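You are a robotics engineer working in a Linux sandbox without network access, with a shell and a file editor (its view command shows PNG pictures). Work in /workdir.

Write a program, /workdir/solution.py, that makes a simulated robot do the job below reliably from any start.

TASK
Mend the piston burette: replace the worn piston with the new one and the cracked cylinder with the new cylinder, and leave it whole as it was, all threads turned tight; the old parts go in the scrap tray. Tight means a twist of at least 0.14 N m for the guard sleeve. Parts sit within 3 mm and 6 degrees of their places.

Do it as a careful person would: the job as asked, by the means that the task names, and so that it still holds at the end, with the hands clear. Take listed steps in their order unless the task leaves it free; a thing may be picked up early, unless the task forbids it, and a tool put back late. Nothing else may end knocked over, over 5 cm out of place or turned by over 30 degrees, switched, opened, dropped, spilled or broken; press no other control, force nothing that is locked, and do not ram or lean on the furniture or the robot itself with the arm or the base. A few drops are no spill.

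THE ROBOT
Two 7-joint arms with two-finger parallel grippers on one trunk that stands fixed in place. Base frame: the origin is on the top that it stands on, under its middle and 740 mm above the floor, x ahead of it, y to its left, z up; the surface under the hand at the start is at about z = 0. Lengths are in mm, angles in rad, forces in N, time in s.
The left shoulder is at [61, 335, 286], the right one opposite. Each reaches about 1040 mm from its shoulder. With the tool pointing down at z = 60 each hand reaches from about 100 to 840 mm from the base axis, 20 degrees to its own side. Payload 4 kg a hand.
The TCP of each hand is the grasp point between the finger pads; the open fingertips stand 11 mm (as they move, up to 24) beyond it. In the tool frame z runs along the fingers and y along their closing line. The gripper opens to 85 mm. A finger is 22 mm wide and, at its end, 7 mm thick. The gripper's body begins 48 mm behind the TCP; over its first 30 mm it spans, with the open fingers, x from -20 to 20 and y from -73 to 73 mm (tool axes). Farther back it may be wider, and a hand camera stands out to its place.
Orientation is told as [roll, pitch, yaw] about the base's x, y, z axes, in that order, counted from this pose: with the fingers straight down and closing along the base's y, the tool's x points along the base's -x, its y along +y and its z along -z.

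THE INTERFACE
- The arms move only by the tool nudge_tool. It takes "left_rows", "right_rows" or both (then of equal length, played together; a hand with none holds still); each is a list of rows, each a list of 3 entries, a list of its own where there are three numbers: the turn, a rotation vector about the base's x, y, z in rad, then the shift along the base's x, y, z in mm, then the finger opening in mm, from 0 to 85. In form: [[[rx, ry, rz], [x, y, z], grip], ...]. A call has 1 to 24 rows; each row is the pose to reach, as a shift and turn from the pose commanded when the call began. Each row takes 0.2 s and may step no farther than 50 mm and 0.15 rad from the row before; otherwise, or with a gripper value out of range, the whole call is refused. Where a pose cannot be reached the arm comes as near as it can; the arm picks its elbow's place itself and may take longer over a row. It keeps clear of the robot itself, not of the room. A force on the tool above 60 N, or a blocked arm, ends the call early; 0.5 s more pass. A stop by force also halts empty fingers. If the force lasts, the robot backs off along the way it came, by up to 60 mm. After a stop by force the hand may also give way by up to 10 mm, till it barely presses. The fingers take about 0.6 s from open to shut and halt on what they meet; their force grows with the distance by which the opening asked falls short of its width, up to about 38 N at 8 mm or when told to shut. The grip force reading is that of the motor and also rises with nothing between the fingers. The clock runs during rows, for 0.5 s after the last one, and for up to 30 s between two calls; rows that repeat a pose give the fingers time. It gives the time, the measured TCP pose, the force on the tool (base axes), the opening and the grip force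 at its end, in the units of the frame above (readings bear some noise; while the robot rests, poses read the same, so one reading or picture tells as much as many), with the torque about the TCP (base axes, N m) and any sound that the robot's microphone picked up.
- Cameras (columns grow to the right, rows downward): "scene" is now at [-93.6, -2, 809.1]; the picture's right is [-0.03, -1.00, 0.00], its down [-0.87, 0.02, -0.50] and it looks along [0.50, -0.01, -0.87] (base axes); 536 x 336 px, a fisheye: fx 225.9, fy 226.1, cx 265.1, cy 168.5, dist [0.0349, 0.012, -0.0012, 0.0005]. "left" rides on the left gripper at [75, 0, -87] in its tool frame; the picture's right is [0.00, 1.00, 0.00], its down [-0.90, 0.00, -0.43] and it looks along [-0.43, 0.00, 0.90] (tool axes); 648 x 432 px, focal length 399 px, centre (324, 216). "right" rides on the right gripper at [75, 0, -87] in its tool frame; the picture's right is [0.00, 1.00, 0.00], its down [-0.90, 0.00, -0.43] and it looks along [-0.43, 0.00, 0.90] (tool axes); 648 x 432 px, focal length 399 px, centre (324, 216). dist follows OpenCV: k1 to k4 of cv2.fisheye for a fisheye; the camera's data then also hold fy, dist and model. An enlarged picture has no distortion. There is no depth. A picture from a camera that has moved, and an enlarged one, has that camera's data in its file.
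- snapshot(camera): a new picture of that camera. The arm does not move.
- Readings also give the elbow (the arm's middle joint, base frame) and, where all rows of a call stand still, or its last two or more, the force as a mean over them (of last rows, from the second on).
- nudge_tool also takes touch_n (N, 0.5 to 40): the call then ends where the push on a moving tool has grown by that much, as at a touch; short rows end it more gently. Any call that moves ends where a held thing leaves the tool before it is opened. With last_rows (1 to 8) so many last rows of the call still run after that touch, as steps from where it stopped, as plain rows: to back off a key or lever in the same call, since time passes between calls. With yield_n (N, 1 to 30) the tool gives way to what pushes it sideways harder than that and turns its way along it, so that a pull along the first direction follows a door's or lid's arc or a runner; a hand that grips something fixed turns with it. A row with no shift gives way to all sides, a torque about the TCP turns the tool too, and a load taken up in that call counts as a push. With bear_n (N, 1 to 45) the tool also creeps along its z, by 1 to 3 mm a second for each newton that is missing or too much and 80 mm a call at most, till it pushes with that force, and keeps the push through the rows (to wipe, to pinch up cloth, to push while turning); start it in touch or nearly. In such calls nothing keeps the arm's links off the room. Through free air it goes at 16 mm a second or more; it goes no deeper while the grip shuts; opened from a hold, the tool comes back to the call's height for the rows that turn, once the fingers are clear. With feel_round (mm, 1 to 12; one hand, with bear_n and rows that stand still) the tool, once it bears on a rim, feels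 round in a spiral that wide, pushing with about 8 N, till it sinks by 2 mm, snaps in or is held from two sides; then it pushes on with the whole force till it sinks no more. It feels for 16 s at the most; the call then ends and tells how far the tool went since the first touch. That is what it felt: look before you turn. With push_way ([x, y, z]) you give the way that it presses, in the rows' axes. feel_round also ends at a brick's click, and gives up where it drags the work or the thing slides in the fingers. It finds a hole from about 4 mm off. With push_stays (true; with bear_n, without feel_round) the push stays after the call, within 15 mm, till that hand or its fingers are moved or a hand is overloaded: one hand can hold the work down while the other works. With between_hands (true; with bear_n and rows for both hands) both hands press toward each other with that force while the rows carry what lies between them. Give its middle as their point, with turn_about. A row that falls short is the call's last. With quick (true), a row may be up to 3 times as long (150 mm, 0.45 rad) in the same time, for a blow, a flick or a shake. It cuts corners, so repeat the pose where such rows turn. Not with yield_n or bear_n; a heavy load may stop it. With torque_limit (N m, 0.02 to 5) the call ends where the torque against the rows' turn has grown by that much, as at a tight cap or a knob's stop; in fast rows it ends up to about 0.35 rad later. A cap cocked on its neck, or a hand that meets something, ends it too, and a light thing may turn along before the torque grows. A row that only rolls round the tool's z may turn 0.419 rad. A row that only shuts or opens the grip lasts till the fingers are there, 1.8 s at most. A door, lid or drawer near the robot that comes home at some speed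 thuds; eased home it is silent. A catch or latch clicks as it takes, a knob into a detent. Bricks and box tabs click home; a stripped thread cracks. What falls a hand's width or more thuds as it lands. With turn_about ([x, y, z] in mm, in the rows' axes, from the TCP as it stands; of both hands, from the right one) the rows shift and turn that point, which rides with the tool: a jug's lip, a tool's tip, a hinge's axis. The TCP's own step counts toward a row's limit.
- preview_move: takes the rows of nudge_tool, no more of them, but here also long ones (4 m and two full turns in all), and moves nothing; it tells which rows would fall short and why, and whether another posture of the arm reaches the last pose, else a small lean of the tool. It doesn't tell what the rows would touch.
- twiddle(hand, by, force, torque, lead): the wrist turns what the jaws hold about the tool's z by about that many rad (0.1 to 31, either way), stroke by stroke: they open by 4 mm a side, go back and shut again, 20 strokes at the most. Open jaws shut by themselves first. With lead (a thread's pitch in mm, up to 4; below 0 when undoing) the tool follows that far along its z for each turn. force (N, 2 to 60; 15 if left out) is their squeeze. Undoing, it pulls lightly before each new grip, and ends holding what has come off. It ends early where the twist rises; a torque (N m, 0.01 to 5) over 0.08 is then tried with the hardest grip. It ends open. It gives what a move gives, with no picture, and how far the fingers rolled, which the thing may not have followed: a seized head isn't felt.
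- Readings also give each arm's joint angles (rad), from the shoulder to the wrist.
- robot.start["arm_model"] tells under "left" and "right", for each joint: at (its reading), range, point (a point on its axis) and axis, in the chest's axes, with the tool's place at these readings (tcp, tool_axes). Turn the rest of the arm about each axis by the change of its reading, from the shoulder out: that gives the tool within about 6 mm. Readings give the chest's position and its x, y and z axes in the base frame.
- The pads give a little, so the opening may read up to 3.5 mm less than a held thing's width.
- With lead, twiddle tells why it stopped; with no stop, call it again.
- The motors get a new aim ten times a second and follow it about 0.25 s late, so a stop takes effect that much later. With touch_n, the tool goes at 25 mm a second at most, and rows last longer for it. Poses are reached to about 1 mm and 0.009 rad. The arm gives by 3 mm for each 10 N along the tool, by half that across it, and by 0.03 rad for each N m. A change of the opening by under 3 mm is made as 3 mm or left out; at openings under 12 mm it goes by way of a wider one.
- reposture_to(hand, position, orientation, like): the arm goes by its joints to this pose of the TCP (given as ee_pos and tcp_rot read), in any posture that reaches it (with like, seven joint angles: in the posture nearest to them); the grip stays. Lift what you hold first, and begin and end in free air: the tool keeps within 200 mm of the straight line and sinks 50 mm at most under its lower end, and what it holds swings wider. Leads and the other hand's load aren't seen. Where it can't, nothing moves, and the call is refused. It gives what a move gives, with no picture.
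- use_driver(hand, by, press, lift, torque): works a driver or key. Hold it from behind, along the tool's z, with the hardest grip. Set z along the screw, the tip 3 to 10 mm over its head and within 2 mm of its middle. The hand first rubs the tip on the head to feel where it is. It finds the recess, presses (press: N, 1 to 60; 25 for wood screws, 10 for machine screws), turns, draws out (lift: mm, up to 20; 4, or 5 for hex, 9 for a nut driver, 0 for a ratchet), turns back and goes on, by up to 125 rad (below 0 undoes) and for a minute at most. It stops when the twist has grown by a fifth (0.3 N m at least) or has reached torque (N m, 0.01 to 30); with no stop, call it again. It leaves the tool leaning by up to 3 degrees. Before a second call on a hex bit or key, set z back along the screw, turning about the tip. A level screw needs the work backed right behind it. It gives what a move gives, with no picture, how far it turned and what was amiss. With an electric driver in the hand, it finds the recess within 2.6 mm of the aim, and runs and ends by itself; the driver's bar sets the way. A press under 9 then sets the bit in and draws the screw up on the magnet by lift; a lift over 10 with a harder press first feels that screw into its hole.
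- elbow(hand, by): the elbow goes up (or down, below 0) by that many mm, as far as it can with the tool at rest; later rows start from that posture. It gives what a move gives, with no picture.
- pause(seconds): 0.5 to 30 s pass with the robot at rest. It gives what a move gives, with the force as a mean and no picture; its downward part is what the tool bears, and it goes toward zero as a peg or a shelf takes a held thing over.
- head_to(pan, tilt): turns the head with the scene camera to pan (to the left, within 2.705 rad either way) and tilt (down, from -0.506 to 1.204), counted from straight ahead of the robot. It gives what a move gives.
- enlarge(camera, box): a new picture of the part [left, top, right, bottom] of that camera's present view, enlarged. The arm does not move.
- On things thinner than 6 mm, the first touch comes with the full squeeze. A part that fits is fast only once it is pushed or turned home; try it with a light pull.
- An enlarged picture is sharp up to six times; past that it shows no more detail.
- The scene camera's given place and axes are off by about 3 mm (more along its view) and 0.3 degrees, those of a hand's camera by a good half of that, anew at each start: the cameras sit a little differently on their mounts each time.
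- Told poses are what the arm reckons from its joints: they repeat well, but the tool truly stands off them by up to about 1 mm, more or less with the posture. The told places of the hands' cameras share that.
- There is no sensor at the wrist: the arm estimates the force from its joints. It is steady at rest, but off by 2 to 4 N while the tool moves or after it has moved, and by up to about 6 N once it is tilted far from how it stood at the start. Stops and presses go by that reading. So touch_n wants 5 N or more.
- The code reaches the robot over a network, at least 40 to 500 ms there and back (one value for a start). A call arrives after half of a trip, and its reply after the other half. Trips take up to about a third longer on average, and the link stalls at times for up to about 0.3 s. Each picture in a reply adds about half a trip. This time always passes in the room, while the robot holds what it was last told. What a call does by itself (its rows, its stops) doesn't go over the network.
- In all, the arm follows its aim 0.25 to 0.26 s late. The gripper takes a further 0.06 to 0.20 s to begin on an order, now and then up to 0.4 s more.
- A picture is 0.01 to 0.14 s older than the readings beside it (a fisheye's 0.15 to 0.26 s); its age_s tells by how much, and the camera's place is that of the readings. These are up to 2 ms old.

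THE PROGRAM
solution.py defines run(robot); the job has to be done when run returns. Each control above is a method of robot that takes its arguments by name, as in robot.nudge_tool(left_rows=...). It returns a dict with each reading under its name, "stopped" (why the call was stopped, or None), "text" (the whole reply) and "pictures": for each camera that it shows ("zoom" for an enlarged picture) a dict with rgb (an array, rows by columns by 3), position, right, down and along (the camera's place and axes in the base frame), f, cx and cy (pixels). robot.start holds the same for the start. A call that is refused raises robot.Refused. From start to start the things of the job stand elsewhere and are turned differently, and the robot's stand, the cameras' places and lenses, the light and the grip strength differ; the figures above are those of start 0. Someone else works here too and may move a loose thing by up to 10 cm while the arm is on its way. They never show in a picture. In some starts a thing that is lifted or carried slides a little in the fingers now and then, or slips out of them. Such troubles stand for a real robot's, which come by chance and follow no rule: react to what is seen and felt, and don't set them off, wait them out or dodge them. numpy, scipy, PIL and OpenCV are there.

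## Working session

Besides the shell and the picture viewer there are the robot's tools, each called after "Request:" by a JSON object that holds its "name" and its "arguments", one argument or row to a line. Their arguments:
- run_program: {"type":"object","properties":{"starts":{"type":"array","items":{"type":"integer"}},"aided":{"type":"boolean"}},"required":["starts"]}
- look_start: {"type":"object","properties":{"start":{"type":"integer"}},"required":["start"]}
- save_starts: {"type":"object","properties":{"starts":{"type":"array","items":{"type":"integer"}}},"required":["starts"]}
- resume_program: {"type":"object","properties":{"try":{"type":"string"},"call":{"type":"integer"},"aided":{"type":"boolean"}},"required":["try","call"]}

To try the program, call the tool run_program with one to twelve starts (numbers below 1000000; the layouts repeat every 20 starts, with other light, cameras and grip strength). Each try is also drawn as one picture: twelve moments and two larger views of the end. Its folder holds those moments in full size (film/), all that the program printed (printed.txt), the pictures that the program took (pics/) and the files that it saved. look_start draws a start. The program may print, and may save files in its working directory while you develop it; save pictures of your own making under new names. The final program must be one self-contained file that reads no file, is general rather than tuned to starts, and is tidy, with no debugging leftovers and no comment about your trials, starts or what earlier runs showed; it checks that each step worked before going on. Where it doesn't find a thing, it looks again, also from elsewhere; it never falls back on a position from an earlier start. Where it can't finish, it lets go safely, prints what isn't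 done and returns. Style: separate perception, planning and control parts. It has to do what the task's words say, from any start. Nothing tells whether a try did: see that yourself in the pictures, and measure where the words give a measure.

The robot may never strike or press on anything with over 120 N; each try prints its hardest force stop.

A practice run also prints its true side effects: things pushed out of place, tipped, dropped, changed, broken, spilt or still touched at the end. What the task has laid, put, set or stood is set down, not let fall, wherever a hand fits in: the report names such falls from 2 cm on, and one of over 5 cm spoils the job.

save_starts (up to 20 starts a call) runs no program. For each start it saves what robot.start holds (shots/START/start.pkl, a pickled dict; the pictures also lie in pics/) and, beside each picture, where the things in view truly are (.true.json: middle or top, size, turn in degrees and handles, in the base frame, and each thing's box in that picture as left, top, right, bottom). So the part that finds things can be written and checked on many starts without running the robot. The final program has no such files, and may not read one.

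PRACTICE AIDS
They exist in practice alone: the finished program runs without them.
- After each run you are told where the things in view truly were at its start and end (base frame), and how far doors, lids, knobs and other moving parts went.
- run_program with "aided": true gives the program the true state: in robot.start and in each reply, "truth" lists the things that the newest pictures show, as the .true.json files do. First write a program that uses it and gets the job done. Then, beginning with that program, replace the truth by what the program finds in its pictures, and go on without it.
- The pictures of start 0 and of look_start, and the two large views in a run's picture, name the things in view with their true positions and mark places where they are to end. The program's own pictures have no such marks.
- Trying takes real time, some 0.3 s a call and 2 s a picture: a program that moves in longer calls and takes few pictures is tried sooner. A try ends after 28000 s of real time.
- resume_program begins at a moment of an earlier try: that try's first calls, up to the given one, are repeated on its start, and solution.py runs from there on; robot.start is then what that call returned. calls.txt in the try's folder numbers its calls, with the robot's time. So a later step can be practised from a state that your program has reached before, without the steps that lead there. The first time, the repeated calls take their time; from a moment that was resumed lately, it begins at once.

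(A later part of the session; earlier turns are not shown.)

```bash
cd /workdir; cat src/c_planning.py
```

```text
# ======================================================================================
# Planning
# ======================================================================================

TRUNK = [((0, 0, 0), (0, 0, 100), 55), ((-120, 0, 0), (-45, 0, 0), 75), ((-100, 0, 100), (55, 0, 100), 32),
         ((30, 0, 110), (-95, 0, 760), 35), ((-95, 0, 810), (-95, 0, 811), 85)]
CAMERA = np.array([75.0, 0.0, -87.0])
BENCH, TRAY, BURETTE = "on the bench", "in the scrap tray", "on the burette"
CRUISE = 100.0
HOVER = 14.0
GAP = 4.0
HOPELESS = 100.0
YAWS = np.arange(36) * np.pi / 18
TILTS = np.radians([0, -15, 15, -30, 30, -42, 45, 60, 70])
LYING = (np.pi / 2, -np.pi / 2)


def hand_spheres(opening):
    """The hand as rows of x, y, z and radius in the tool frame."""
    tip, half = fingertip(opening), opening / 2
    finger = [(x, half + 3.5, tip - back, 4.5) for x in (-7, 0, 7) for back in (4, 14, 26)]
    finger += [(x, half + 11, tip - 28, 9) for x in (-5, 5)]
    finger += [(0, half + 13, tip - 42, 14), (0, half + 13, tip - 58, 18),
               (0, 30 + 0.27 * opening, -62, 21), (0, 28 + 0.15 * opening, -85, 22)]
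    body = [(0, 0, -73, 25), (0, 0, -105, 42), (0, 0, -305, 58)] + [(0, 0, -z, 48) for z in (140, 180, 220, 260)]
    fittings = [(80, 0, -98, 24), (50, 0, -118, 18), (-42, 0, -95, 19), (-42, 0, -112, 19)]
    fittings += [(54, y, -150, 20) for y in (-32, 0, 32)]
    return np.array(finger + [(x, -y, z, r) for x, y, z, r in finger] + body + fittings)


def part_spheres(part, pose):
    """A part as spheres along its axis and points round both of its ends."""
    first = unit(np.cross(pose.axis, [0.0, 1.0, 0.0]))
    turns = np.arange(8)[:, None] * np.pi / 4
    ring = part.radius * (np.cos(turns) * first + np.sin(turns) * np.cross(pose.axis, first))
    rims = np.vstack([pose.foot + ring, pose.at(part.height) + ring])
    core = pose.at(np.linspace(part.radius, part.height - part.radius, 4))
    return np.vstack([np.c_[rims, np.zeros(16)], np.c_[core, np.full(4, part.radius)]])


def eased_steps(distance, angle, pace):
    """Shares of a leg, one for each row, so that it starts and ends slowly."""
    count = int(np.ceil(1.5 * max(distance / pace, angle / 0.135, 0.5)))
    return (1 - np.cos(np.pi * np.arange(1, count + 1) / count)) / 2


def leg(start, end, pace=40.0, about=None):
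    """Stances from one to another: on a straight line, or swinging about a vertical axis."""
    turn, lean = end.yaw - start.yaw, end.tilt - start.tilt
    distance = length(end.position - start.position)
    share = eased_steps(distance if about is None else 1.3 * distance, np.hypot(turn, lean), pace)
    position = start.position + np.outer(share, end.position - start.position)
    if about is not None:
        first, last = (start.position - about)[:2], (end.position - about)[:2]
        heading = bearing(first) + share * wrap(bearing(last) - bearing(first))
        radius = length(first) + share * (length(last) - length(first))
        position[:, :2] = about[:2] + radius[:, None] * level(heading)[:, :2]
    return Stance(position, start.yaw + share * turn, start.tilt + share * lean)


def joined(paths):
    return Stance(*(np.concatenate([getattr(path, name) for path in paths]) for name in ("position", "yaw", "tilt")))


def off_ground(part, position, yaw, tilt, ground):
    """A stance, raised if need be so that fingers shut on the part stay clear of the ground."""
    lowest = ground + fingertip(2 * part.radius) * np.cos(tilt) + 11 * abs(np.sin(tilt)) + 2.5
    return Stance(position + np.multiply.outer(np.maximum(lowest - position[..., 2], 0), UP), yaw, tilt + 0 * yaw)


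def pinching(part, pose, yaw, tilt, ground):
    """The stance in which the fingers take a part."""
    point = pose.foot + np.where(pose.axis[..., 2:] < -0.9, part.height - part.pinch, part.pinch) * pose.axis
    return off_ground(part, point - PINCH_DEPTH * tool_axes(yaw, tilt)[..., 2], yaw, tilt, ground)


def setting(part, hold, place, yaw, lean):
    """The stance in which a held part rests on a place, leaning that far from upright."""
    tilt = wrap(np.arctan2(hold.axis[0], -hold.axis[2]) + lean)
    position = place + part.depth(lean) * UP - tool_axes(yaw, tilt) @ part.middle(hold)
    return off_ground(part, position, yaw, tilt, place[..., 2] if lean in LYING else 0.0)


class Linkage:
    """An arm as upper arm, forearm and hand, with the elbow held as high as it goes."""
    ELBOW_BEND = (0.45, 2.44)
    WRIST_BEND = (0.3, 1.95)
    WRIST_SWING = 1.5
    ROLL = 2.55
    REST_JOINTS = [0.0, -0.15, 0.0, 1.42, 0.0, 0.97, 0.0]

    def __init__(self, model, chest):
        points = np.array(model["point"])
        self.shoulder = at_height(points[0], points[1][2]) + chest
        self.upper = length(points[3] - points[1])
        self.fore = length(points[5] - points[3])
        self.hand = length(np.array(model["tcp"]) - points[5])
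        foot = at_height(self.shoulder, 0)
        self.column = [(foot, self.shoulder - 60 * UP, 47), (foot - [25, 0, 0], foot + [-25, 0, 100], 42),
                       (self.shoulder - 10 * UP, self.shoulder, 62)]
        self.rest = Stance(self.shoulder + [480, 0, 315], np.pi, 0.9)
        self.resting_elbow, wrist, _, _ = self.posture(self.rest.position, self.rest.axes)
        self.resting_links = [(self.shoulder - 20 * UP, self.shoulder + 40 * UP, 75),
                              (self.shoulder, self.resting_elbow, 65),
                              (self.resting_elbow, wrist, 60), (wrist, self.rest.position, 80)]

    def posture(self, position, axes):
        """Elbow, wrist, roll of the last joint, and how far the other joints are from their ends."""
        along = axes[..., 2]
        wrist = position - self.hand * along
        outward = unit(wrist - self.shoulder)
        upward = unit(UP - outward * outward[..., 2:])
        square = length(wrist - self.shoulder) ** 2 - self.upper ** 2 - self.fore ** 2
        bend = np.arccos(np.clip(square / (2 * self.upper * self.fore), -1, 1))
        rise = np.arctan2(self.fore * np.sin(bend), self.upper + self.fore * np.cos(bend))[..., None]
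        elbow = self.shoulder + self.upper * (np.cos(rise) * outward + np.sin(rise) * upward)
        forearm = unit(wrist - elbow)
        hinge = unit(np.cross(forearm, along))
        wrist_bend = np.arccos(np.clip((forearm * along).sum(-1), -1, 1))
        swing = np.arccos(np.clip((hinge * np.cross(upward, outward)).sum(-1), -1, 1))
        neutral = np.cross(along, hinge)
        roll = np.arctan2(-(neutral * axes[..., 1]).sum(-1), (neutral * axes[..., 0]).sum(-1))
        slack = np.min([bend - self.ELBOW_BEND[0], self.ELBOW_BEND[1] - bend,
                        wrist_bend - self.WRIST_BEND[0], self.WRIST_BEND[1] - wrist_bend,
                        self.WRIST_SWING - swing], axis=0)
        return elbow, wrist, roll, slack


@dataclass(frozen=True)
class Spots:
    """Places where a part may be put, and the leans at which it may rest there.
    The costs have a row for each place, and in it one value, or one for each heading of the part."""
    region: str
    places: np.ndarray
    costs: np.ndarray
    leans: tuple = (0.0,)

    def choices(self, lean):
        """Each place with each yaw of the tool, and the cost of that."""
        costs = np.roll(self.costs + 0 * YAWS, len(YAWS) // 2 if lean < 0 else 0, axis=1)
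        return np.repeat(self.places, len(YAWS), axis=0), np.tile(YAWS, len(self.places)), costs.ravel()


class Planner:
    """Chooses stances and paths for one arm while the other one rests."""

    def __init__(self, scene, arm, other):
        self.scene, self.arm, self.other = scene, arm, other

    @property
    def partner(self):
        return Planner(self.scene, self.other, self.arm)

    def distance(self, points, skip=()):
        to_arm = np.min([to_segment(points, a, b) - radius for a, b, radius in self.other.resting_links], axis=0)
        return np.minimum(to_arm, self.scene.distance(points, skip))

    def judge(self, stances, spheres, skip=()):
        """For each stance: its clearance (below zero if the arm cannot take it), and a cost."""
        axes = stances.axes
        elbow, wrist, roll, slack = self.arm.posture(stances.position, axes)
        forearm = wrist[:, None] + np.linspace(0.2, 1, 5)[:, None] * (elbow - wrist)[:, None]
        centres = stances.position[:, None] + spheres[:, :3] @ axes.transpose(0, 2, 1)
        centres, radii = np.hstack([centres, forearm]), np.r_[spheres[:, 3], np.full(5, 48.0)]
        possible = (slack > 0) & (np.abs(roll) < self.arm.ROLL) & ((centres[..., 2] - radii).min(-1) > 1.5)
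        gaps = np.full(centres.shape[:2], -1.0)
        gaps[possible] = self.distance(centres[possible], skip) - radii
        cost = np.exp(-gaps.clip(0) / 10).sum(-1) + 0.15 * roll ** 2 + 2 * np.exp(-8 * slack.clip(0))
        return gaps.min(-1), cost

    def ranked(self, stances, opening, rise, skip, target, extra_cost=0.0):
        """Those stances that can be entered from straight above, the best one first.
        It counts for a stance if the camera sees the target from up there."""
        spheres = hand_spheres(opening + 2)
        judged = [self.judge(stances.shifted(share * rise * UP), spheres, skip) for share in (0, 0.5, 1)]
        eyes = stances.position + rise * UP + stances.axes @ CAMERA
        hidden = np.exp(-self.scene.sightline(np.broadcast_to(target, eyes.shape), eyes, skip).clip(-4) / 4)
        cost = judged[0][1] + judged[2][1] + 10 * hidden + extra_cost
        clear = (np.min([gap for gap, _ in judged], axis=0) > GAP) & np.isfinite(cost)
        return [stances[index] for index in np.argsort(cost) if clear[index]]

    def _excused(self, part, pose):
        """What the fingers may come close to when they are at this part."""
        if not self.scene.on_burette(pose):
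            return [part]
        return [part, "boss"] + [other for other, at in self.scene.parts.items() if self.scene.on_burette(at)]

    def rise(self, part, pose):
        """How far above its place the hand hovers, so that both it and the part are free."""
        top = part.height - part.pinch if pose.standing else part.radius
        travel = part.mouths[0] - part.seat if self.scene.on_burette(pose) else 0
        return max(top + 18, travel) + HOVER

    def views(self, place):
        """Stances from which the camera looks at a place and all round it."""
        yaws, tilts = grid(YAWS, TILTS[:7]).T
        target = place + 15 * UP
        stances = Stance(target - 170 * tool_axes(yaws, tilts)[..., 2], yaws, tilts)
        return self.ranked(stances, 85.0, 0.0, (), target, 4 * (tilts + 0.25) ** 2)

    def grasps(self, part, pose, yaws, tilt):
        """Those stances with these yaws that can pinch a part."""
        stances = pinching(part, pose, yaws, tilt, self.scene.ground(part.middle(pose)))
        return self.ranked(stances, part.opening, self.rise(part, pose), self._excused(part, pose), part.middle(pose))

    def settings(self, part, hold, spots):
        """A few ways to put the held part on one of the spots: a stance, a lean, and how high to hover."""
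        for lean in spots.leans if len(spots.places) else ():
            places, yaws, cost = spots.choices(lean)
            stances = setting(part, hold, places, yaws, lean)
            pose, middles = hold.carried_by(stances[0]), places + part.depth(lean) * UP
            if not pose.standing:
                ends = middles + np.multiply.outer([-0.5, 0.5], part.height * level(yaws))
                cost = np.where(self.distance(ends, [part]).min(0) > part.radius + GAP, cost, np.inf)
            rise = self.rise(part, pose)
            for stance in self.ranked(stances, part.opening, rise, self._excused(part, pose), middles, cost)[:12:3]:
                yield stance, lean, rise

    def can_carry(self, part, pose, grasp, spots):
        """Whether the part, taken that way, can be put on one of the spots."""
        others = {other: at for other, at in self.scene.parts.items() if other != part}
        planner = Planner(replace(self.scene, parts=others), self.arm, self.other)
        start, load = grasp.shifted(self.rise(part, pose) * UP), (part, pose.seen_from(grasp))
        return any(next(planner.routes(start, stance.shifted(rise * UP), 2 * part.radius, load), False)
                   for stance, _, rise in islice(planner.settings(*load, spots), 2))

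    def ways_to_take(self, part, pose, spots):
        """Poses of the part, each with some grasps in which it can be taken to the spots."""
        poses = [pose]
        if part in CYLINDERS and not pose.standing:
            poses.append(Pose(pose.at(part.height), -pose.axis))
        for tilt, pose in product(TILTS[:1] if spots.region == BURETTE else TILTS, poses):
            for yaws in [YAWS] if pose.standing else bearing(pose.axis) + np.array([[0], [np.pi]]):
                grasps = self.grasps(part, pose, yaws, tilt)[:9:3]
                if grasps and self.can_carry(part, pose, grasps[0], spots):
                    yield pose, grasps

    def effort(self, part, poses, yaws, tilts):
        """How hard it is for the better placed arm to pinch a part in each of these poses."""
        grasps = pinching(part, poses, yaws, tilts, 0.0)
        spheres = hand_spheres(part.opening + 2)
        gaps, costs = np.stack([planner.judge(grasps, spheres, [part]) for planner in (self, self.partner)], 1)
        return np.where(gaps > GAP + 1, costs + 30 * (gaps < 4 * GAP), HOPELESS).min(0)

    def ways_out(self, part):
        """The directions in which a lying part can slide or roll to where it is easy to pinch, the best first."""
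        pose = self.scene.parts[part]
        turns, distances, flips, tilts = grid(np.arange(4) * np.pi / 2, (15, 30, 50, 80, 130), (0, np.pi), TILTS).T
        ways, sliding = level(bearing(pose.axis) + turns), np.abs(np.cos(turns))
        moved = Pose(pose.foot + distances[:, None] * ways, np.tile(pose.axis, (len(ways), 1)))
        costs = self.effort(part, moved, bearing(pose.axis) + flips, tilts) + distances / 10 + 3 * sliding
        ahead = part.middle(pose) + (8 + part.depth(np.pi / 2 * (1 - sliding)))[:, None] * ways
        costs = np.where(self.distance(ahead, [part]) > GAP, costs, HOPELESS).reshape(4, -1).min(1)
        return [ways[number * len(ways) // 4] for number in np.argsort(costs) if costs[number] < HOPELESS]

    def strokes(self, part):
        """Ways to draw a lying part out under the shut fingertips: a stance that touches it, and a stroke.
        A rolling part falls behind the fingers by half of the stroke, and has to stay under them."""
        pose = self.scene.parts[part]
        crest, spheres = pose.at(part.waist) + (part.radius + fingertip(0)) * UP, hand_spheres(0)
        for way, lead in product(self.ways_out(part), (7, 0, -3)):
            stroke = 2 * (lead + 10) * way
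            stances = Stance(np.tile(crest - lead * way, (len(YAWS), 1)), YAWS, 0 * YAWS)
            gaps = np.min([self.judge(stances.shifted(shift), spheres, [part])[0] for shift in (-3 * way, stroke)], 0)
            costs = np.where(gaps > GAP, 20 * (level(YAWS + np.pi / 2) @ way) ** 2, np.inf)
            for stance in self.ranked(stances, 0, 3 * HOVER, [part], part.middle(pose), costs)[:9:3]:
                yield stance, stroke

    def upright_reach(self, places):
        """How far from the ends of its joints the arm is over these places, tool pointing down."""
        return np.min([self.arm.posture(places + z * UP, tool_axes(0.0, 0.0))[3] for z in (30, 200)], axis=0)

    def bench_spots(self, part, reach=265, step=20, count=15):
        """Roomy places near the burette where this arm can take a part upright."""
        offsets = grid(around(reach, step), around(reach, step), [0])
        places = self.scene.burette.centre + offsets
        room = self.distance(places + 20 * UP) - part.radius
        overhead = np.min([self.distance(places + z * UP) for z in (150, 250, 350)], axis=0)
        costs = length(offsets) / 100 + 6 * np.exp(-room / 30) + 6 * np.exp(-(overhead - 50) / 30)
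        usable = (room > 20) & (overhead > 70) & (length(offsets) < reach) & self.scene.on_bench(places, 100)
        usable &= (places[:, 0] > 70) & (self.scene.ground(places) == 0) & (self.upright_reach(places) > 0.05)
        order = np.argsort(costs)
        order = order[usable[order]][:2 * count:2 if usable.sum() > count else 1]
        return Spots(BENCH, places[order], costs[order, None])

    def turning_spots(self, part, spots, lying):
        """The spots for a part that is lying or else upside down, weighed by how well
        an arm can take it from there with the tilt that a quarter turn needs."""
        places, yaws, costs = spots.choices(0.0)
        axes = level(yaws) if lying else np.tile(-UP, (len(yaws), 1))
        poses = Pose(places + part.depth(lying * np.pi / 2) * UP - part.height / 2 * axes, axes)
        costs = costs + self.effort(part, poses, yaws + np.pi, np.radians(-30 if lying else 60))
        costs = costs.reshape(-1, len(YAWS))
        return Spots(BENCH, spots.places, *((costs, LYING) if lying else (costs.min(1, keepdims=True), (np.pi,))))

    def tray_spots(self, part):
        """Places in the tray, clear of its walls and of what is in it."""
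        places = self.scene.tray.world(grid([-36, -26, 26, 36], [-18, 0, 18], [TRAY_FLOOR]))
        room = self.distance(places + 10 * UP, [part]) - part.radius
        return Spots(TRAY, places[room > 12], 3 * np.exp(-room[room > 12, None] / 20), (0.0, np.pi) + LYING)

    def stops(self, part, goal):
        """Where to take a part: to its goal, or else to the bench, from where it is easier to take."""
        pose = self.scene.parts[part]
        if goal == TRAY:
            yield self.tray_spots(part)
        if goal == BURETTE and pose.lean < 0.3:
            yield Spots(BURETTE, self.scene.seat(part).foot[None], np.zeros((1, 1)))
        if pose.lean < 0.3:
            yield self.bench_spots(part)
        spots = self.bench_spots(part, reach=500, step=40, count=60)
        yield spots
        if pose.lean > 0.3:
            yield self.partner.bench_spots(part, reach=700, step=40, count=60)
            yield self.turning_spots(part, spots, lying=True)
            yield self.turning_spots(part, spots, lying=False)

    def routes(self, start, goal, opening, load=None):
        """Clear paths, the most direct ones first, and at last one by way of the resting stance."""
        spheres = hand_spheres(opening)
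        if load is not None:
            spheres = np.vstack([spheres, part_spheres(*load)])
        yield from islice(self._hops(start, goal, spheres), 3)
        for first in islice(self._hops(start, self.arm.rest, spheres), 1):
            for second in islice(self._hops(first[-1], goal, spheres), 2):
                yield joined([first, second])

    def _hops(self, start, goal, spheres):
        """Clear paths that rise, cross over and come down."""
        ends = joined([leg(start, start), leg(goal, goal)])
        needed = np.clip(self.judge(ends, spheres)[0].min() - 1, 0, 12)
        drop = -((spheres[:, :3] @ ends.axes[:, 2].T).T - spheres[:, 3]).min()
        near = length((goal.position - start.position)[:2]) < 25
        heights = np.array([CRUISE, 160, 220, 300, 360, 0])[[5, 0, 1] if near else slice(None)] + drop
        turns = sorted(wrap(goal.yaw - start.yaw) + 2 * np.pi * np.array([-1, 0, 1]), key=abs)[:2]
        for height, turn, about, timing in product(heights, turns, (None, self.arm.shoulder), (0, -1, 1)):
            end = replace(goal, yaw=start.yaw + turn)
            first, last = (s.shifted(max(height - s.position[2], 0) * UP) for s in (start, end))
            corner = {0: [], -1: [replace(last, position=first.position)], 1: [replace(first, position=last.position)]}
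            stops = [start, first] + corner[timing] + [last, end]
            legs = [(a, b) for a, b in zip(stops, stops[1:])
                    if length(b.position - a.position) + abs(b.yaw - a.yaw) + abs(b.tilt - a.tilt) > 0]
            path = joined([leg(a, b, about=about) for a, b in legs] or [leg(start, end)])
            dense = joined([leg(a, b, 15.0, about) for a, b in legs] or [path])
            if self.judge(dense, spheres)[0].min() >= needed:
                yield path

    def sweep(self, stance, opening):
        """The widest range of yaw through which the hand can turn about the burette."""
        yaws = bearing(stance.position - self.arm.shoulder) + np.pi + around(2.41, 0.1)
        ring = Stance(np.tile(stance.position, (len(yaws), 1)), yaws, np.zeros(len(yaws)))
        gaps, _ = self.judge(ring, hand_spheres(opening), self._excused(SLEEVE, self.scene.seat(SLEEVE)))
        runs, count = ndimage.label(gaps > 2 * GAP)
        if count == 0:
            raise Failure("there is no room to turn the hand about the burette")
        widest = yaws[runs == 1 + np.bincount(runs)[1:].argmax()]
        return widest[0], widest[-1]
```

```bash
cd /workdir; cat src/e_job.py
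```

```text
# ======================================================================================
# The job
# ======================================================================================

TRIES = 16
PROBES = np.vstack([np.zeros((2, 3)), 1.3 * level(np.arange(6) * np.pi / 3), 2.5 * level(np.arange(8) * np.pi / 4)])
LOOSE_FIT = {SLEEVE: THREAD_PITCH * THREAD_TURNS, NEW_CYLINDER: 8.0}
SEATED = 3.0
TIGHT = 0.28


class Job:
    """Takes the burette apart and builds it up again, checking every step."""

    def __init__(self, robot):
        self.body = Body(robot)
        self.hands = [Hand(self.body, side) for side in ("left", "right")]
        chest = np.array(robot.start["chest position"])
        self.arms = {hand: Linkage(robot.start["arm_model"][hand.side], chest) for hand in self.hands}
        self.eyes = Eyes(robot, self.hands)
        self.scene, self.planners, self.main, self.busy, self.trail = None, {}, None, None, []
        self.last_places, self.handled, self.screwed_on = {}, set(), True
        self.steps = [
            ("find the burette", self.survey),
            ("find the new piston", lambda: self.search(NEW_PISTON)),
            ("find the new cylinder", lambda: self.search(NEW_CYLINDER)),
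            ("take off the guard sleeve", lambda: self.bring(SLEEVE, BENCH)),
            ("take off the valve head", lambda: self.bring(HEAD, BENCH)),
            ("scrap the cracked cylinder", lambda: self.bring(OLD_CYLINDER, TRAY)),
            ("scrap the worn piston", lambda: self.bring(OLD_PISTON, TRAY)),
            ("fit the new piston", lambda: self.bring(NEW_PISTON, BURETTE)),
            ("fit the new cylinder", lambda: self.bring(NEW_CYLINDER, BURETTE)),
            ("put the valve head back", lambda: self.bring(HEAD, BURETTE)),
            ("screw the guard sleeve on tight", lambda: self.bring(SLEEVE, BURETTE)),
            ("take the hands away", self.rest),
        ]

    # ---------------------------------------------------------------- getting about

    def travel(self, hand, goals, drops=None):
        """Takes a hand to the first of these stances that it can get to, and from which it can go on
        down by its drop. Returns the number of that stance, or None."""
        if self.busy not in (None, hand):
            self.rest()
        for number, goal in enumerate(goals):
            for path in self.planners[hand].routes(hand.stance, goal, hand.opening, hand.load):
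                end = path[-1]
                whole = path if drops is None else joined([path, leg(end, end.shifted(-drops[number] * UP))])
                if hand.can_follow(whole):
                    self.busy = hand
                    hand.follow(path)
                    self.trail.append(path)
                    return number
        return None

    def rest(self):
        """Takes the working hand up and away, with its elbow out of the head camera's view."""
        if self.busy is None:
            return
        hand, arm = self.busy, self.arms[self.busy]
        while self.travel(hand, [arm.rest]) is None:
            if not self.trail:
                raise Failure(f"the {hand.side} hand has no clear way out")
            hand.retrace(self.trail.pop())
        if length(hand.elbow - arm.resting_elbow) > 60:
            hand.reposture(arm.rest, arm.REST_JOINTS)
        self.busy, self.trail = None, []

    # ---------------------------------------------------------------- looking

    def survey(self):
        for hand in self.hands:
            hand.lift(max(400 - hand.position[2], 0))
            hand.reposture(self.arms[hand].rest, Linkage.REST_JOINTS)
        posts = TRUNK + [post for arm in self.arms.values() for post in arm.column]
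        scene = self.scene = Scene(*self.eyes.furniture(), posts)
        for hand, other in (self.hands, self.hands[::-1]):
            self.planners[hand] = Planner(scene, self.arms[hand], self.arms[other])
        self.hands.sort(key=lambda hand: -self.planners[hand].upright_reach(scene.burette.centre))
        self.main = self.hands[0]
        scene.parts = {part: scene.seat(part) for part in (SLEEVE, HEAD, OLD_CYLINDER, OLD_PISTON)}
        scene.shift(self.eyes.calibrate(self.main, self.circle_sleeve(), scene.seat(SLEEVE)))

    def circle_sleeve(self):
        """Views of the sleeve from all round, which tell its axis and how the camera sits."""
        hand, seat, views = self.main, self.scene.seat(SLEEVE), []
        for share, rise in ((1.0, 110), (0.7, 45), (0.3, 110), (0.0, 45), (0.5, 70), (0.9, 70), (0.1, 70)):
            over = Stance(seat.at(SLEEVE.pinch + PINCH_DEPTH + rise), 0.0)
            low, high = self.planners[hand].sweep(over, 85.0)
            yaws = (low + high) / 2 + (share - 0.5) * (high - low) * np.array([1.0, 0.85, 0.7])
            if self.travel(hand, [replace(over, yaw=yaw) for yaw in yaws]) is not None:
                views += filter(None, [self.eyes.sleeve_view(hand, seat)])
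            if len(views) == 4:
                return views
        raise Failure("the guard sleeve cannot be made out on the burette")

    def look(self, hand, part):
        """Makes sure that a part is about where it is thought to be, and returns its exact pose."""
        guess = self.scene.parts.pop(part)
        self.last_places[part] = at_height(part.middle(guess), 0)
        pose = self.eyes.sight(hand, part, guess, self.scene)
        if pose is None:
            raise Setback(f"the {part.name} is not where it was")
        self.scene.parts[part] = pose
        return pose

    def confirm(self, hand, part):
        """The exact pose of a part, provided that what was planned for it still holds."""
        planned, pose = self.scene.parts[part], self.look(hand, part)
        if self.scene.on_burette(pose):
            return Pose(at_height(self.scene.burette.centre, planned.foot[2]))
        if length(part.middle(pose) - part.middle(planned)) > 8 or pose.axis @ planned.axis < 0.98:
            raise Setback(f"the {part.name} is not quite where it was")
        return pose

    def likely_places(self, part, axes):
        """Where to look for a part: where it last was, what the head camera hints at, then all over."""
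        def spread(step):
            places = last + grid(around(1200, step), around(1200, step), [0])
            places = places[self.scene.on_bench(places, -step / 3) & (length(places) < 1000)]
            return places[np.argsort(length(places - last), kind="stable")]

        last = self.last_places.get(part, self.scene.burette.centre)
        if part in self.last_places:
            yield last
        for tiles in np.split(spread(2 * Eyes.TILE), [5, 9]):
            doubtful = []
            for tile in tiles:
                self.rest()
                for score, pose in self.eyes.glimpse(part, tile, axes, self.scene):
                    if score > Eyes.SURE:
                        yield part.middle(pose)
                    elif score > Eyes.SEEN:
                        doubtful.append((score, part.middle(pose)))
            yield from (place for _, place in sorted(doubtful, key=lambda hint: -hint[0])[:3])
        yield from spread(150)

    def search(self, part):
        axes = attitudes(part) if part in self.handled else [UP]
        for place in self.likely_places(part, axes):
            pose = self.inspect(part, place, axes)
            if pose is not None:
                self.scene.parts[part] = pose
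                return
        raise Failure(f"the {part.name} is nowhere to be seen")

    def inspect(self, part, place, axes):
        """Looks for a part round a place, with whichever hand can get a view of it."""
        place = at_height(place, self.scene.ground(place))
        for hand in self.hands:
            if self.travel(hand, self.planners[hand].views(place)[:9:3]) is None:
                continue
            if hand.opening < 85:
                hand.set_fingers(85)
            pose = None
            if part in self.handled and length((place - self.scene.burette.centre)[:2]) < 15:
                pose = self.eyes.sight(hand, part, self.scene.seat(part), self.scene)
            return pose or self.eyes.spot(hand, part, place, axes, self.scene)
        return None

    def check_hold(self, hand):
        """Sees whether the held part has slid in the fingers."""
        hand.note_hold(self.eyes.grip(hand) or hand.hold)

    # ---------------------------------------------------------------- moving parts

    def has_arrived(self, part, goal):
        pose = self.scene.parts[part]
        if self.scene.on_burette(pose):
            return goal == BURETTE and pose.foot[2] < part.seat + SEATED
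        if goal == TRAY:
            return self.scene.in_tray(part.middle(pose))
        return goal == BENCH and pose.lean < 0.3 and pose.foot[2] < TRAY_FLOOR + 2

    def bring(self, part, goal):
        for _ in range(TRIES):
            try:
                self.stand_down()
                if part not in self.scene.parts:
                    self.search(part)
                if not self.has_arrived(part, goal):
                    self.shift(part, goal)
                if part in self.scene.parts and self.has_arrived(part, goal):
                    return
            except Setback as setback:
                print(f"Trying again: {setback}.")
                self.note_loss(part)
        raise Failure(f"the {part.name} could not be brought to rest {goal}")

    def note_loss(self, part):
        if self.busy is not None and self.busy.dropped_at is not None:
            self.last_places[part], self.busy.dropped_at = at_height(self.busy.dropped_at, 0), None

    def stand_down(self):
        """After a setback: stands on the bench what is still held, and takes the fingers clear."""
        hand = self.busy
        if hand is not None and hand.part is not None:
            over_burette = length((hand.position - self.scene.burette.centre)[:2]) < 30
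            hand.lift(max((hand.part.mouths[0] if over_burette else 20) + HOVER - hand.bottom, 0))
            self.check_hold(hand)
            self.put(hand, replace(self.planners[self.main].bench_spots(hand.part), leans=(0.0,) + LYING))
        elif hand is not None and hand.is_down:
            hand.lift(45)
            hand.is_down = False

    def shift(self, part, goal):
        """Takes a part to its goal, or else to where it is easier to take."""
        for spots in self.planners[self.main].stops(part, goal):
            for hand in self.hands[:1 if spots.region == BURETTE else 2]:
                planner = self.planners[hand]
                for pose, grasps in planner.ways_to_take(part, self.scene.parts[part], spots):
                    rise, hand.opening = planner.rise(part, pose), part.opening
                    number = self.travel(hand, [grasp.shifted(rise * UP) for grasp in grasps], len(grasps) * [rise])
                    if number is not None:
                        self.scene.parts[part] = pose
                        self.take(hand, part, grasps[number], rise)
                        return self.put(hand, spots)
        return self.coax(part)

    def coax(self, part):
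        """Draws a lying part out of a corner in which the fingers cannot get round it."""
        planned, rise = self.scene.parts[part], 3 * HOVER
        for hand in self.hands if planned.lean > 0.3 else ():
            for stance, stroke in self.planners[hand].strokes(part):
                hand.opening = 0.0
                if self.travel(hand, [stance.shifted(rise * UP)], [rise]) is not None:
                    error = part.middle(self.confirm(hand, part)) - part.middle(planned)
                    del self.scene.parts[part]
                    hand.is_down = True
                    hand.move(stance.shifted(error + 2 * UP), pace=10, touch_n=15)
                    hand.wipe(stroke, 10)
                    return
        raise Failure(f"no hand can get at the {part.name}")

    def take(self, hand, part, grasp, rise):
        """From above a part: looks, closes in, grips it and lifts it."""
        planned = self.scene.parts[part]
        pose = self.confirm(hand, part)
        mounted = self.scene.on_burette(pose)
        yaw = grasp.yaw + (0 if pose.standing else wrap(bearing(pose.axis) - bearing(planned.axis)))
        grasp = pinching(part, pose, yaw, grasp.tilt, self.scene.ground(part.middle(pose)))
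        hand.move(grasp.shifted(rise * UP))
        self.handled.add(part)
        hand.is_down = True
        hand.move(grasp, pace=10, within=0.8, touch_n=15)
        if part == SLEEVE and self.screwed_on:
            self.unscrew(hand)
        else:
            hand.grip(part, pose)
        del self.scene.parts[part]
        if mounted and hand.feel(14, 2.0, 40):
            hand.feel(30, 2.0, 40)
        hand.move(replace(grasp.shifted(rise * UP), yaw=hand.stance.yaw), pace=20)
        hand.is_down = False
        self.check_hold(hand)

    def put(self, hand, spots):
        """Carries the held part to one of the spots, sets it down there, and looks how it rests."""
        part = hand.part
        if spots.region == BURETTE and abs(hand.hold.axis[0]) > 0.15:
            raise Setback(f"the {part.name} sits askew in the fingers")
        for stance, lean, rise in self.planners[hand].settings(part, hand.hold, spots):
            if self.travel(hand, [stance.shifted(rise * UP)], [rise]) is not None:
                break
        else:
            raise Setback(f"there is no way to put the {part.name} {spots.region}")
        middle = part.middle(hand.hold.carried_by(stance))
        place = at_height(middle, self.scene.ground(middle))
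        hand.is_down = True
        if spots.region == BURETTE:
            self.fit(hand, part, stance.yaw)
        else:
            self.set_down(hand, part, place, stance.yaw, lean)
        hand.lift(self.planners[hand].rise(part, Pose(np.zeros(3), self.scene.parts[part].axis)))
        hand.is_down = False
        self.look(hand, part)

    def aim(self, hand, place, yaw, lean, within):
        """Brings the held part to where it would rest on that place."""
        self.check_hold(hand)
        hand.move(setting(hand.part, hand.hold, place, yaw, lean), pace=10, within=within, touch_n=15)

    def lower(self, hand, height):
        """Lowers the held part until it rests; tells whether that is at the given height."""
        for _ in range(3):
            if hand.bottom > height + 14:
                hand.feel(height + 8 - hand.bottom, 4.0, 14)
            hand.feel(min(height - hand.bottom, 0) - 7, 1.2, 8)
            if hand.bottom < height + 2:
                return True
        return False

    def set_down(self, hand, part, place, yaw, lean):
        self.aim(hand, place + 8 * UP, yaw, lean, within=2.0)
        self.lower(hand, place[2])
        if hand.position[2] > setting(part, hand.hold, place, yaw, lean).position[2] + 7:
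            raise Setback(f"something is in the way of the {part.name}")
        pose = hand.release()
        axis = unit(pose.axis * ([1, 1, 0] if lean in LYING else UP))
        middle = at_height(part.middle(pose), place[2] + part.depth(lean))
        self.scene.parts[part] = Pose(middle - part.height / 2 * axis, axis)

    def fit(self, hand, part, yaw):
        """Threads the held part onto the burette, feeling for the way in, and takes it home."""
        for mouth in part.mouths:
            for probe in PROBES:
                self.aim(hand, at_height(self.scene.burette.centre, mouth + 4) + probe, yaw, 0.0, within=0.6)
                hand.feel(-10, 1.0, 7)
                if hand.bottom < mouth - 3.5:
                    break
                hand.lift(6)
            else:
                raise Setback(f"the {part.name} does not go on")
        height = part.seat + LOOSE_FIT.get(part, 0.0)
        if not self.lower(hand, height) or part == NEW_CYLINDER:
            hand.press(15)
        if hand.bottom > height + 3:
            raise Setback(f"the {part.name} does not go home")
        self.scene.parts[part] = Pose(at_height(self.scene.burette.centre, height))
        hand.release()
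        if part == NEW_CYLINDER:
            self.press_home(hand, part, yaw)
        if part == SLEEVE:
            self.tighten(hand)

    def press_home(self, hand, part, yaw):
        """Presses on the cylinder's rim with the fingertips, harder and harder, until it is home."""
        opening = 2 * part.radius - 9.5
        home = Stance(self.scene.seat(part).at(part.height + fingertip(opening)), yaw)
        hand.move(home.shifted(20 * UP), pace=15)
        hand.set_fingers(opening)
        hand.move(home.shifted(13 * UP), within=0.6)
        for force in (35, 45, 45):
            hand.feel(-16, 1.5, 8)
            hand.press(force)
            if hand.position[2] < home.position[2] + 1.5:
                break
        self.scene.parts[part] = Pose(self.scene.seat(part).at(hand.position[2] - home.position[2]))
        hand.lift(8)
        hand.set_fingers(part.opening)

    # ---------------------------------------------------------------- the thread

    def regrip(self, hand, pose, yaw):
        """Winds the open hand back to that yaw and takes the sleeve anew."""
        if hand.part is not None:
            hand.release()
        start = hand.stance
        outward = bearing(start.position - self.arms[hand].shoulder) + np.pi
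        goal = Stance(pose.at(SLEEVE.pinch + PINCH_DEPTH), yaw)
        hand.follow(leg(replace(start, yaw=outward + wrap(start.yaw - outward)), goal, 10))
        hand.move(goal, within=0.6)
        hand.grip(SLEEVE, pose)

    def thread_sweep(self, hand):
        over = Stance(self.scene.seat(SLEEVE).at(SLEEVE.pinch + PINCH_DEPTH), 0.0)
        return self.planners[hand].sweep(over, SLEEVE.opening)

    def unscrew(self, hand):
        """Turns the sleeve until a light pull lifts it off; it stays in the hand."""
        seat, (low, high), turns = self.scene.seat(SLEEVE), self.thread_sweep(hand), 0.0
        while turns < 2 * THREAD_TURNS:
            self.regrip(hand, Pose(seat.at(THREAD_PITCH * min(turns, THREAD_TURNS))), low)
            turns += hand.screw(min(high - low, max(2 * np.pi * (THREAD_TURNS - turns) + 0.6, 2.0))) / (2 * np.pi)
            if turns > THREAD_TURNS and not hand.feel(10, 1.0, 9):
                self.screwed_on = False
                return
        raise Failure("the guard sleeve does not come off")

    def tighten(self, hand):
        """Runs the sleeve down, then turns it in small steps until it bears enough twist."""
        seat, (low, high) = self.scene.seat(SLEEVE), self.thread_sweep(hand)
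        left, room, self.screwed_on = 2 * np.pi * THREAD_TURNS, 0.0, True
        while left > -4 * np.pi:
            if room < 0.1 or room < left + 0.8 < high - low:
                self.regrip(hand, Pose(seat.at(THREAD_PITCH * max(left, 0) / (2 * np.pi))), high)
                room = high - low
            went = hand.screw(-np.clip(left - 0.3, 0.05, room), torque_limit=0.8)
            left, room = left + went, room + went
            if left < 0.4 and hand.twist > TIGHT + 0.25:
                wound = hand.twist
                pose = hand.release()
                if wound - hand.twist > TIGHT:
                    self.scene.parts[SLEEVE] = seat
                    return
                hand.grip(SLEEVE, pose)
        hand.release()
        raise Setback("the guard sleeve does not get tight")

    # ---------------------------------------------------------------- giving up

    def let_go(self):
        """Lowers what is still held until it rests on something, and opens the fingers."""
        hand = self.busy
        if hand is not None and hand.part is not None:
            hand.feel(-hand.bottom - 5, 3.0, 8)
            hand.release()
            hand.lift(60)

    def withdraw(self):
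        """Leaves the bench in a safe state, as far as that can be done."""
        for step in (self.stand_down, self.let_go, self.stand_down, self.rest):
            try:
                step()
            except (Failure, Setback) as trouble:
                print(f"While withdrawing: {trouble}.")


def run(robot):
    job = Job(robot)
    for number, (_, step) in enumerate(job.steps):
        try:
            step()
        except (Failure, Setback) as trouble:
            print(f"Stopped: {trouble}. Not done: {'; '.join(name for name, _ in job.steps[number:])}.")
            job.withdraw()
            return
    print("The burette is mended.")
```

```bash
cd /workdir; cat src/d_control.py; cat dev/plan11.py; cat dev/inject.py; cat dev/probe.py; cat dev/end.py
```

```text
# ======================================================================================
# Control
# ======================================================================================

ROWS_PER_CALL = 24
SQUEEZE = 8.0


def batches(count, size):
    return np.array_split(np.arange(count), -(-count // size))


class Body:
    """The robot together with its latest readings."""

    def __init__(self, robot):
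        self.robot, self.reading = robot, robot.start

    def do(self, control, **arguments):
        try:
            self.reading = getattr(self.robot, control)(**arguments)
        except self.robot.Refused as refusal:
            raise Setback(f"{control} was refused: {refusal}") from None
        return self.reading


class Hand:
    """Moves one hand, and knows what it holds."""

    def __init__(self, body, side):
        self.body, self.side = body, side
        self.opening = min(self.width, 85.0)
        self.part = self.hold = self.first_hold = self.dropped_at = None
        self.is_down = False
        self.aim = self.position, self.axes

    def _read(self, name):
        return np.array(self.body.reading[f"{self.side}_{name}"], float)

    @property
    def position(self):
        return self._read("ee_pos")

    @property
    def axes(self):
        return Rotation.from_euler("xyz", self._read("tcp_rot")).as_matrix() @ tool_axes(0.0, 0.0)

    @property
    def width(self):
        return float(self._read("gripper_width"))

    @property
    def twist(self):
        return self._read("moment")[2]

    @property
    def elbow(self):
        return self._read("elbow")

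    @property
    def stance(self):
        _, closing, along = self.axes.T
        yaw = bearing(closing) - np.pi / 2
        return Stance(self.position, yaw, np.arctan2(-along @ level(yaw), -along[2]))

    @property
    def load(self):
        return None if self.part is None else (self.part, self.hold)

    @property
    def bottom(self):
        """Height of the held part's underside."""
        pose = self.hold.carried_by(self)
        return self.part.middle(pose)[2] - self.part.depth(0.0 if pose.standing else pose.lean)

    def _rows(self, path):
        """Rows for a path, with turns that run on smoothly past half a circle."""
        rows, last = [], np.zeros(3)
        position, axes = self.aim
        turns = Rotation.from_matrix(path.axes @ axes.T).as_rotvec()
        for turn, shift in zip(turns, path.position - position):
            last = min((turn, turn - 2 * np.pi * unit(turn)), key=lambda option: length(option - last))
            rows.append([last.tolist(), shift.tolist(), self.opening])
        return rows

    def _send(self, rows, **options):
        """Plays rows and tells whether something stopped them."""
        reply = self.body.do("nudge_tool", **{f"{self.side}_rows": rows}, **options)
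        turn, shift, _ = rows[-1]
        self.aim = self.aim[0] + shift, Rotation.from_rotvec(turn).as_matrix() @ self.aim[1]
        if reply["stopped"] is not None or "out of reach" in reply["text"]:
            self.aim = self.position, self.axes
        if self.part is not None and self.width < 2 * self.part.radius - SQUEEZE + 2.5:
            lost, self.part, self.dropped_at = self.part, None, self.position
            raise Setback(f"the {lost.name} has left the fingers")
        return reply["stopped"] is not None

    def can_follow(self, path):
        picks = np.unique(np.linspace(0, len(path.yaw) - 1, ROWS_PER_CALL).round().astype(int))
        try:
            reply = self.body.robot.preview_move(**{f"{self.side}_rows": self._rows(path[picks])})
        except self.body.robot.Refused:
            return False
        return "fall short" not in reply["text"]

    def follow(self, path, **options):
        for picks in batches(len(path.yaw), ROWS_PER_CALL):
            if self._send(self._rows(path[picks]), **options):
                raise Setback(f"the {self.side} hand was stopped on its way")
            if length(path.position[picks[-1]] - self.position) > 6:
                self.aim = self.position, self.axes
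                raise Setback(f"the {self.side} hand fell short")
            self._trim()

    def retrace(self, path):
        self.move(path[-1])
        self.follow(path[::-1])

    def _trim(self):
        """Draws the remembered aim a little toward the measured pose, so that it cannot drift."""
        position, axes = self.aim
        error = Rotation.from_matrix(self.axes @ axes.T).as_rotvec()
        self.aim = position + 0.3 * (self.position - position), Rotation.from_rotvec(0.3 * error).as_matrix() @ axes

    def reposture(self, goal, joints):
        """Goes to a stance through free air, in the posture that is nearest to these joint angles."""
        orientation = Rotation.from_matrix(goal.axes @ tool_axes(0.0, 0.0).T).as_euler("xyz")
        self.body.do("reposture_to", hand=self.side, position=goal.position.tolist(),
                     orientation=orientation.tolist(), like=joints)
        self.aim = self.position, self.axes

    def move(self, goal, pace=40.0, within=np.inf, **options):
        """Goes straight to a stance nearby, and corrects itself until it is that close to it."""
        for _ in range(4):
            start = self.stance
            self.follow(leg(start, replace(goal, yaw=start.yaw + wrap(goal.yaw - start.yaw)), pace), **options)
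            lean = length(Rotation.from_matrix(goal.axes @ self.axes.T).as_rotvec()[:2])
            if length((goal.position - self.position)[:2]) + 40 * lean < within:
                break

    def lift(self, rise):
        self.move(self.stance.shifted(rise * UP), pace=20)

    def feel(self, rise, step, force):
        """Goes straight up or down until it meets that force; tells whether it did."""
        count = int(np.ceil(abs(rise) / step))
        for calls in batches(count, ROWS_PER_CALL):
            rows = [[[0, 0, 0], [0, 0, rise * (row + 1) / count], self.opening] for row in range(len(calls))]
            if self._send(rows, touch_n=force):
                return True
        return False

    def _bear(self, force, shifts, **options):
        self._send([[[0, 0, 0], shift, self.opening] for shift in shifts.tolist()], bear_n=force, **options)
        self.aim = self.position, self.axes

    def press(self, force):
        """Bears down with that force and eases off again, giving way sideways all the while."""
        self._bear(force, np.zeros((10, 3)), yield_n=1)
        self._bear(2, np.zeros((8, 3)), yield_n=1)

    def wipe(self, stroke, force):
        """Bears down with that force, keeps it up while moving sideways, and eases off again."""
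        self._bear(force, np.outer(np.linspace(-0.2, 1, ROWS_PER_CALL).clip(0), stroke))
        self._bear(2, np.zeros((8, 3)))

    def screw(self, angle, **options):
        """Turns about the vertical along the thread; returns how far the hand went."""
        count, went = int(np.ceil(abs(angle) / 0.145)), 0.0
        for calls in batches(count, 20):
            turns = angle * np.arange(1, len(calls) + 1) / count
            before = self.stance.yaw
            rows = [[[0, 0, turn], [0, 0, THREAD_PITCH * turn / (2 * np.pi)], self.opening] for turn in turns]
            stopped = self._send(rows, **options)
            went += wrap(self.stance.yaw - before)
            if stopped:
                break
        return went

    def set_fingers(self, opening):
        self.opening = float(opening)
        self._send(2 * [[[0, 0, 0], [0, 0, 0], self.opening]])

    def grip(self, part, pose):
        """Shuts the fingers on a part, which that centres between them."""
        self.set_fingers(2 * part.radius - SQUEEZE)
        if abs(self.width - 2 * part.radius + 1) > 4:
            self.set_fingers(part.opening)
            raise Setback(f"the fingers did not shut on the {part.name}")
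        self.part = part
        self.note_hold(pose.seen_from(self))
        self.first_hold = self.hold

    def note_hold(self, hold):
        self.hold = Pose(hold.foot * [1, 0, 1], unit(hold.axis * [1, 0, 1]))

    def release(self):
        """Opens the fingers and returns where that leaves the part."""
        if self.position[2] - self.aim[0][2] > 2:
            self._send([[[0, 0, 0], (self.position - self.aim[0]).tolist(), self.opening]])
        part, pose = self.part, self.hold.carried_by(self)
        self.part = None
        self.set_fingers(part.opening)
        return pose


from plan import *
sc,P,sides=setup(5)
for p,g in SEQ[:4]: bring(sc,P,sides,p,g)
part=NEW_PISTON; pose=sc.parts[part]=Pose(np.array([61.7,-510.4,25.8]),-UP); p=P['right']; print(sides)
for i,spots in enumerate(P[sides[0]].stops(part,BURETTE)):
    w=[(s,g[0].yaw.round(2),g[0].tilt.round(2)) for s in sides for q,g in P[s].ways_to_take(part,pose,spots)]; print(i,len(spots.places),spots.leans,w)
    if w: break
del sc.parts[part]
st=Stance(np.array([61.5,-515.3,66.3]),1.571,-0.518); ax=unit(np.array([0,.03,-1])); hold=Pose(np.array([61.4,-510.8,50.6])-13*ax,ax).seen_from(st); hold=Pose(hold.foot*[1,0,1],hold.axis)
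sp=np.vstack([hand_spheres(12),part_spheres(part,hold)])
for h in (0,30,60,100,150,200,250):
    s=joined([leg(st.shifted(h*UP),st.shifted(h*UP))]); print(h,p.judge(s,sp)[0].round(),[np.round(x,2) for x in p.arm.posture(s.position,s.axes)[2:]])
print([(s.position.round(),round(s.tilt,2),l,len(list(p.routes(st,s.shifted(r*UP),12,(part,hold))))) for s,l,r in p.settings(part,hold,spots)])
print('rest',len(list(p.routes(st,p.arm.rest,12,(part,hold)))))
g=pinching(part,pose,np.array([1.571]),np.radians(-30),0.)[0]; h0=pose.seen_from(g); print(h0,hold)
for H in (h0,hold):
    pl,y,c=spots.choices(-np.pi/2); s=setting(part,H,pl,y,-np.pi/2); gaps,_=p.judge(s,hand_spheres(38),[part]); e,w,roll,slack=p.arm.posture(s.position,s.axes)
    print(np.degrees(s.tilt[0]),s.position[0],(gaps>4).sum(),(slack>0).sum(),slack.max(),len(list(p.settings(part,H,spots))))

# ---- development-only: lets parts fall during carries, to practise recovery
def _inject(N=3,P=0.16):
    send=Hand._send; st={'n':0,'rng':None}
    def _send(self,rows,**o):
        if st['rng'] is None: st['rng']=np.random.default_rng(int(abs(self.body.robot.start['left_ee_pos'][0]*10+self.body.robot.start['right_ee_pos'][1]*1000)))
        rng=st['rng']
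        if self.part is not None and not o and length(np.array(rows[-1][1]))>35 and st['n']<N and rng.random()<P:
            st['n']+=1; k=int(rng.integers(len(rows)//3,len(rows))); rows=[list(r) for r in rows[:k+2]]
            while len(rows)<k+2: rows.append(list(rows[-1]))
            rows[k][2]=rows[k+1][2]=2*self.part.radius+12
            self.body.do('nudge_tool',**{f'{self.side}_rows':rows}); self.aim=self.position,self.axes
            print('INJECT',self.part.name,self.position.round(),'bottom',round(self.bottom))
            return send(self,2*[[[0,0,0],[0,0,0],self.opening]])
        return send(self,rows,**o)
    Hand._send=_send
    search=Job.search
    def s(self,part):
        try: search(self,part)
        finally:
            t=self.body.robot.truth.get(part.name); p=self.scene.parts.get(part)
            if part in self.handled: print('FOUND',part.name,p and (part.middle(p).round(),p.axis.round(1)),'truth',t and (t['centre'],t['tilt']),'room',t and round(float(self.scene.distance(np.array(t['centre'],float),[part]))))
    Job.search=s
_inject()

# ---- development-only: logs what perception finds, next to the truth when there is one
def _wrap_eyes():
    def tr(s,part):
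        t=[t for t in (s.robot.latest or []) if t['name']==part.name]
        return t[0] if t else None
    def err(s,part,pose):
        t=tr(s,part)
        if pose is None: return f"NONE truth {t and t['centre']}"
        return f"{part.middle(pose).round(1)} {pose.axis.round(2)}"+(f" err {(part.middle(pose)-t['centre']).round(1)} tilt {t['tilt']}" if t else '')
    last={}
    for n in ('on_ground','on_burette','near'):
        def mk(n,f):
            def g(self,*a,**k):
                r=f(self,*a,**k); last['s']=round(float(r[0]),2); last.setdefault('all',[]).append(last['s']); last['best']=last['all'][0]; return r
            return g
        setattr(Finder,n,mk(n,getattr(Finder,n)))
    def deco(n,f):
        def g(s,*a,**k):
            part=a[0] if n=='glimpse' else a[0].part if n=='grip' else a[1]
            s.robot.tag=dict(kind=n,part=part.name,side=None if n=='glimpse' else a[0].side,mount=None if n=='glimpse' else s.lenses[a[0]].mount.copy(),
                 guess=(lambda p:(p.foot,p.axis))(a[0].hold.carried_by(a[0]) if n=='grip' else a[2] if n=='sight' else Pose(a[1] if n=='glimpse' else a[2])))
            last['all']=[]; r=f(s,*a,**k)
            pose=(r[0][1] if r else None) if n=='glimpse' else (r and r.carried_by(a[0])) if n=='grip' else r
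            extra=f" moved {(r.foot-a[0].hold.foot).round(1)} {(r.axis-a[0].hold.axis).round(2)}" if n=='grip' and r else ''
            if n=='glimpse': extra=' all '+str([round(float(x[0]),2) for x in r])
            print(f"  EYE {n} {part.name} {last.get('s') if n!='sight' else last.get('best')} {err(s,part,pose)}{extra} {last['all'] if n in('sight','spot') else ''}")
            return r
        return g
    for n in ('glimpse','sight','spot','grip'): setattr(Eyes,n,deco(n,getattr(Eyes,n)))
    cal=Eyes.calibrate
    def c(s,hand,views,seat):
        m=s.lenses[hand].mount.copy(); r=cal(s,hand,views,seat); t=tr(s,SLEEVE); d=s.lenses[hand].mount-m
        print('  EYE calibrate',hand.side,'delta',d.round(1),'shift',r.round(1),'axis',(seat.foot+r).round(1),t and t['centre'],'res',[(f+ax@d-seat.foot-r).round(1).tolist() for f,e,ax in views])
        return r
    Eyes.calibrate=c
np.set_printoptions(suppress=True)
_wrap_eyes()
import sys,glob,re
for r in sorted(glob.glob(f'/workdir/runs/{sys.argv[1]}_*')):
    L=open(r+'/log.txt').read().split('\n')
    sc=[(float(m.group(2)),m.group(1)) for l in L for m in [re.match(r'  EYE ((?:sight|spot|grip) \D+) ([\d.-]+) ',l)] if m]
    errs=[(max(abs(float(x)) for x in m.group(2).split()),m.group(1)) for l in L for m in [re.match(r'  EYE ((?:sight|spot|grip) \D+) .* err \[(.*?)\]',l)] if m]
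    print(r[-7:],'low',sorted(sc)[:2],'err',sorted(errs)[-1:], 'press',[re.search(r'\] \[',l) and l.split('] [')[0].split(', ')[-1] for l in L if "'bear_n': 2," in l],'|',' / '.join(l[:70] for l in L if l[:1].isupper()))
```

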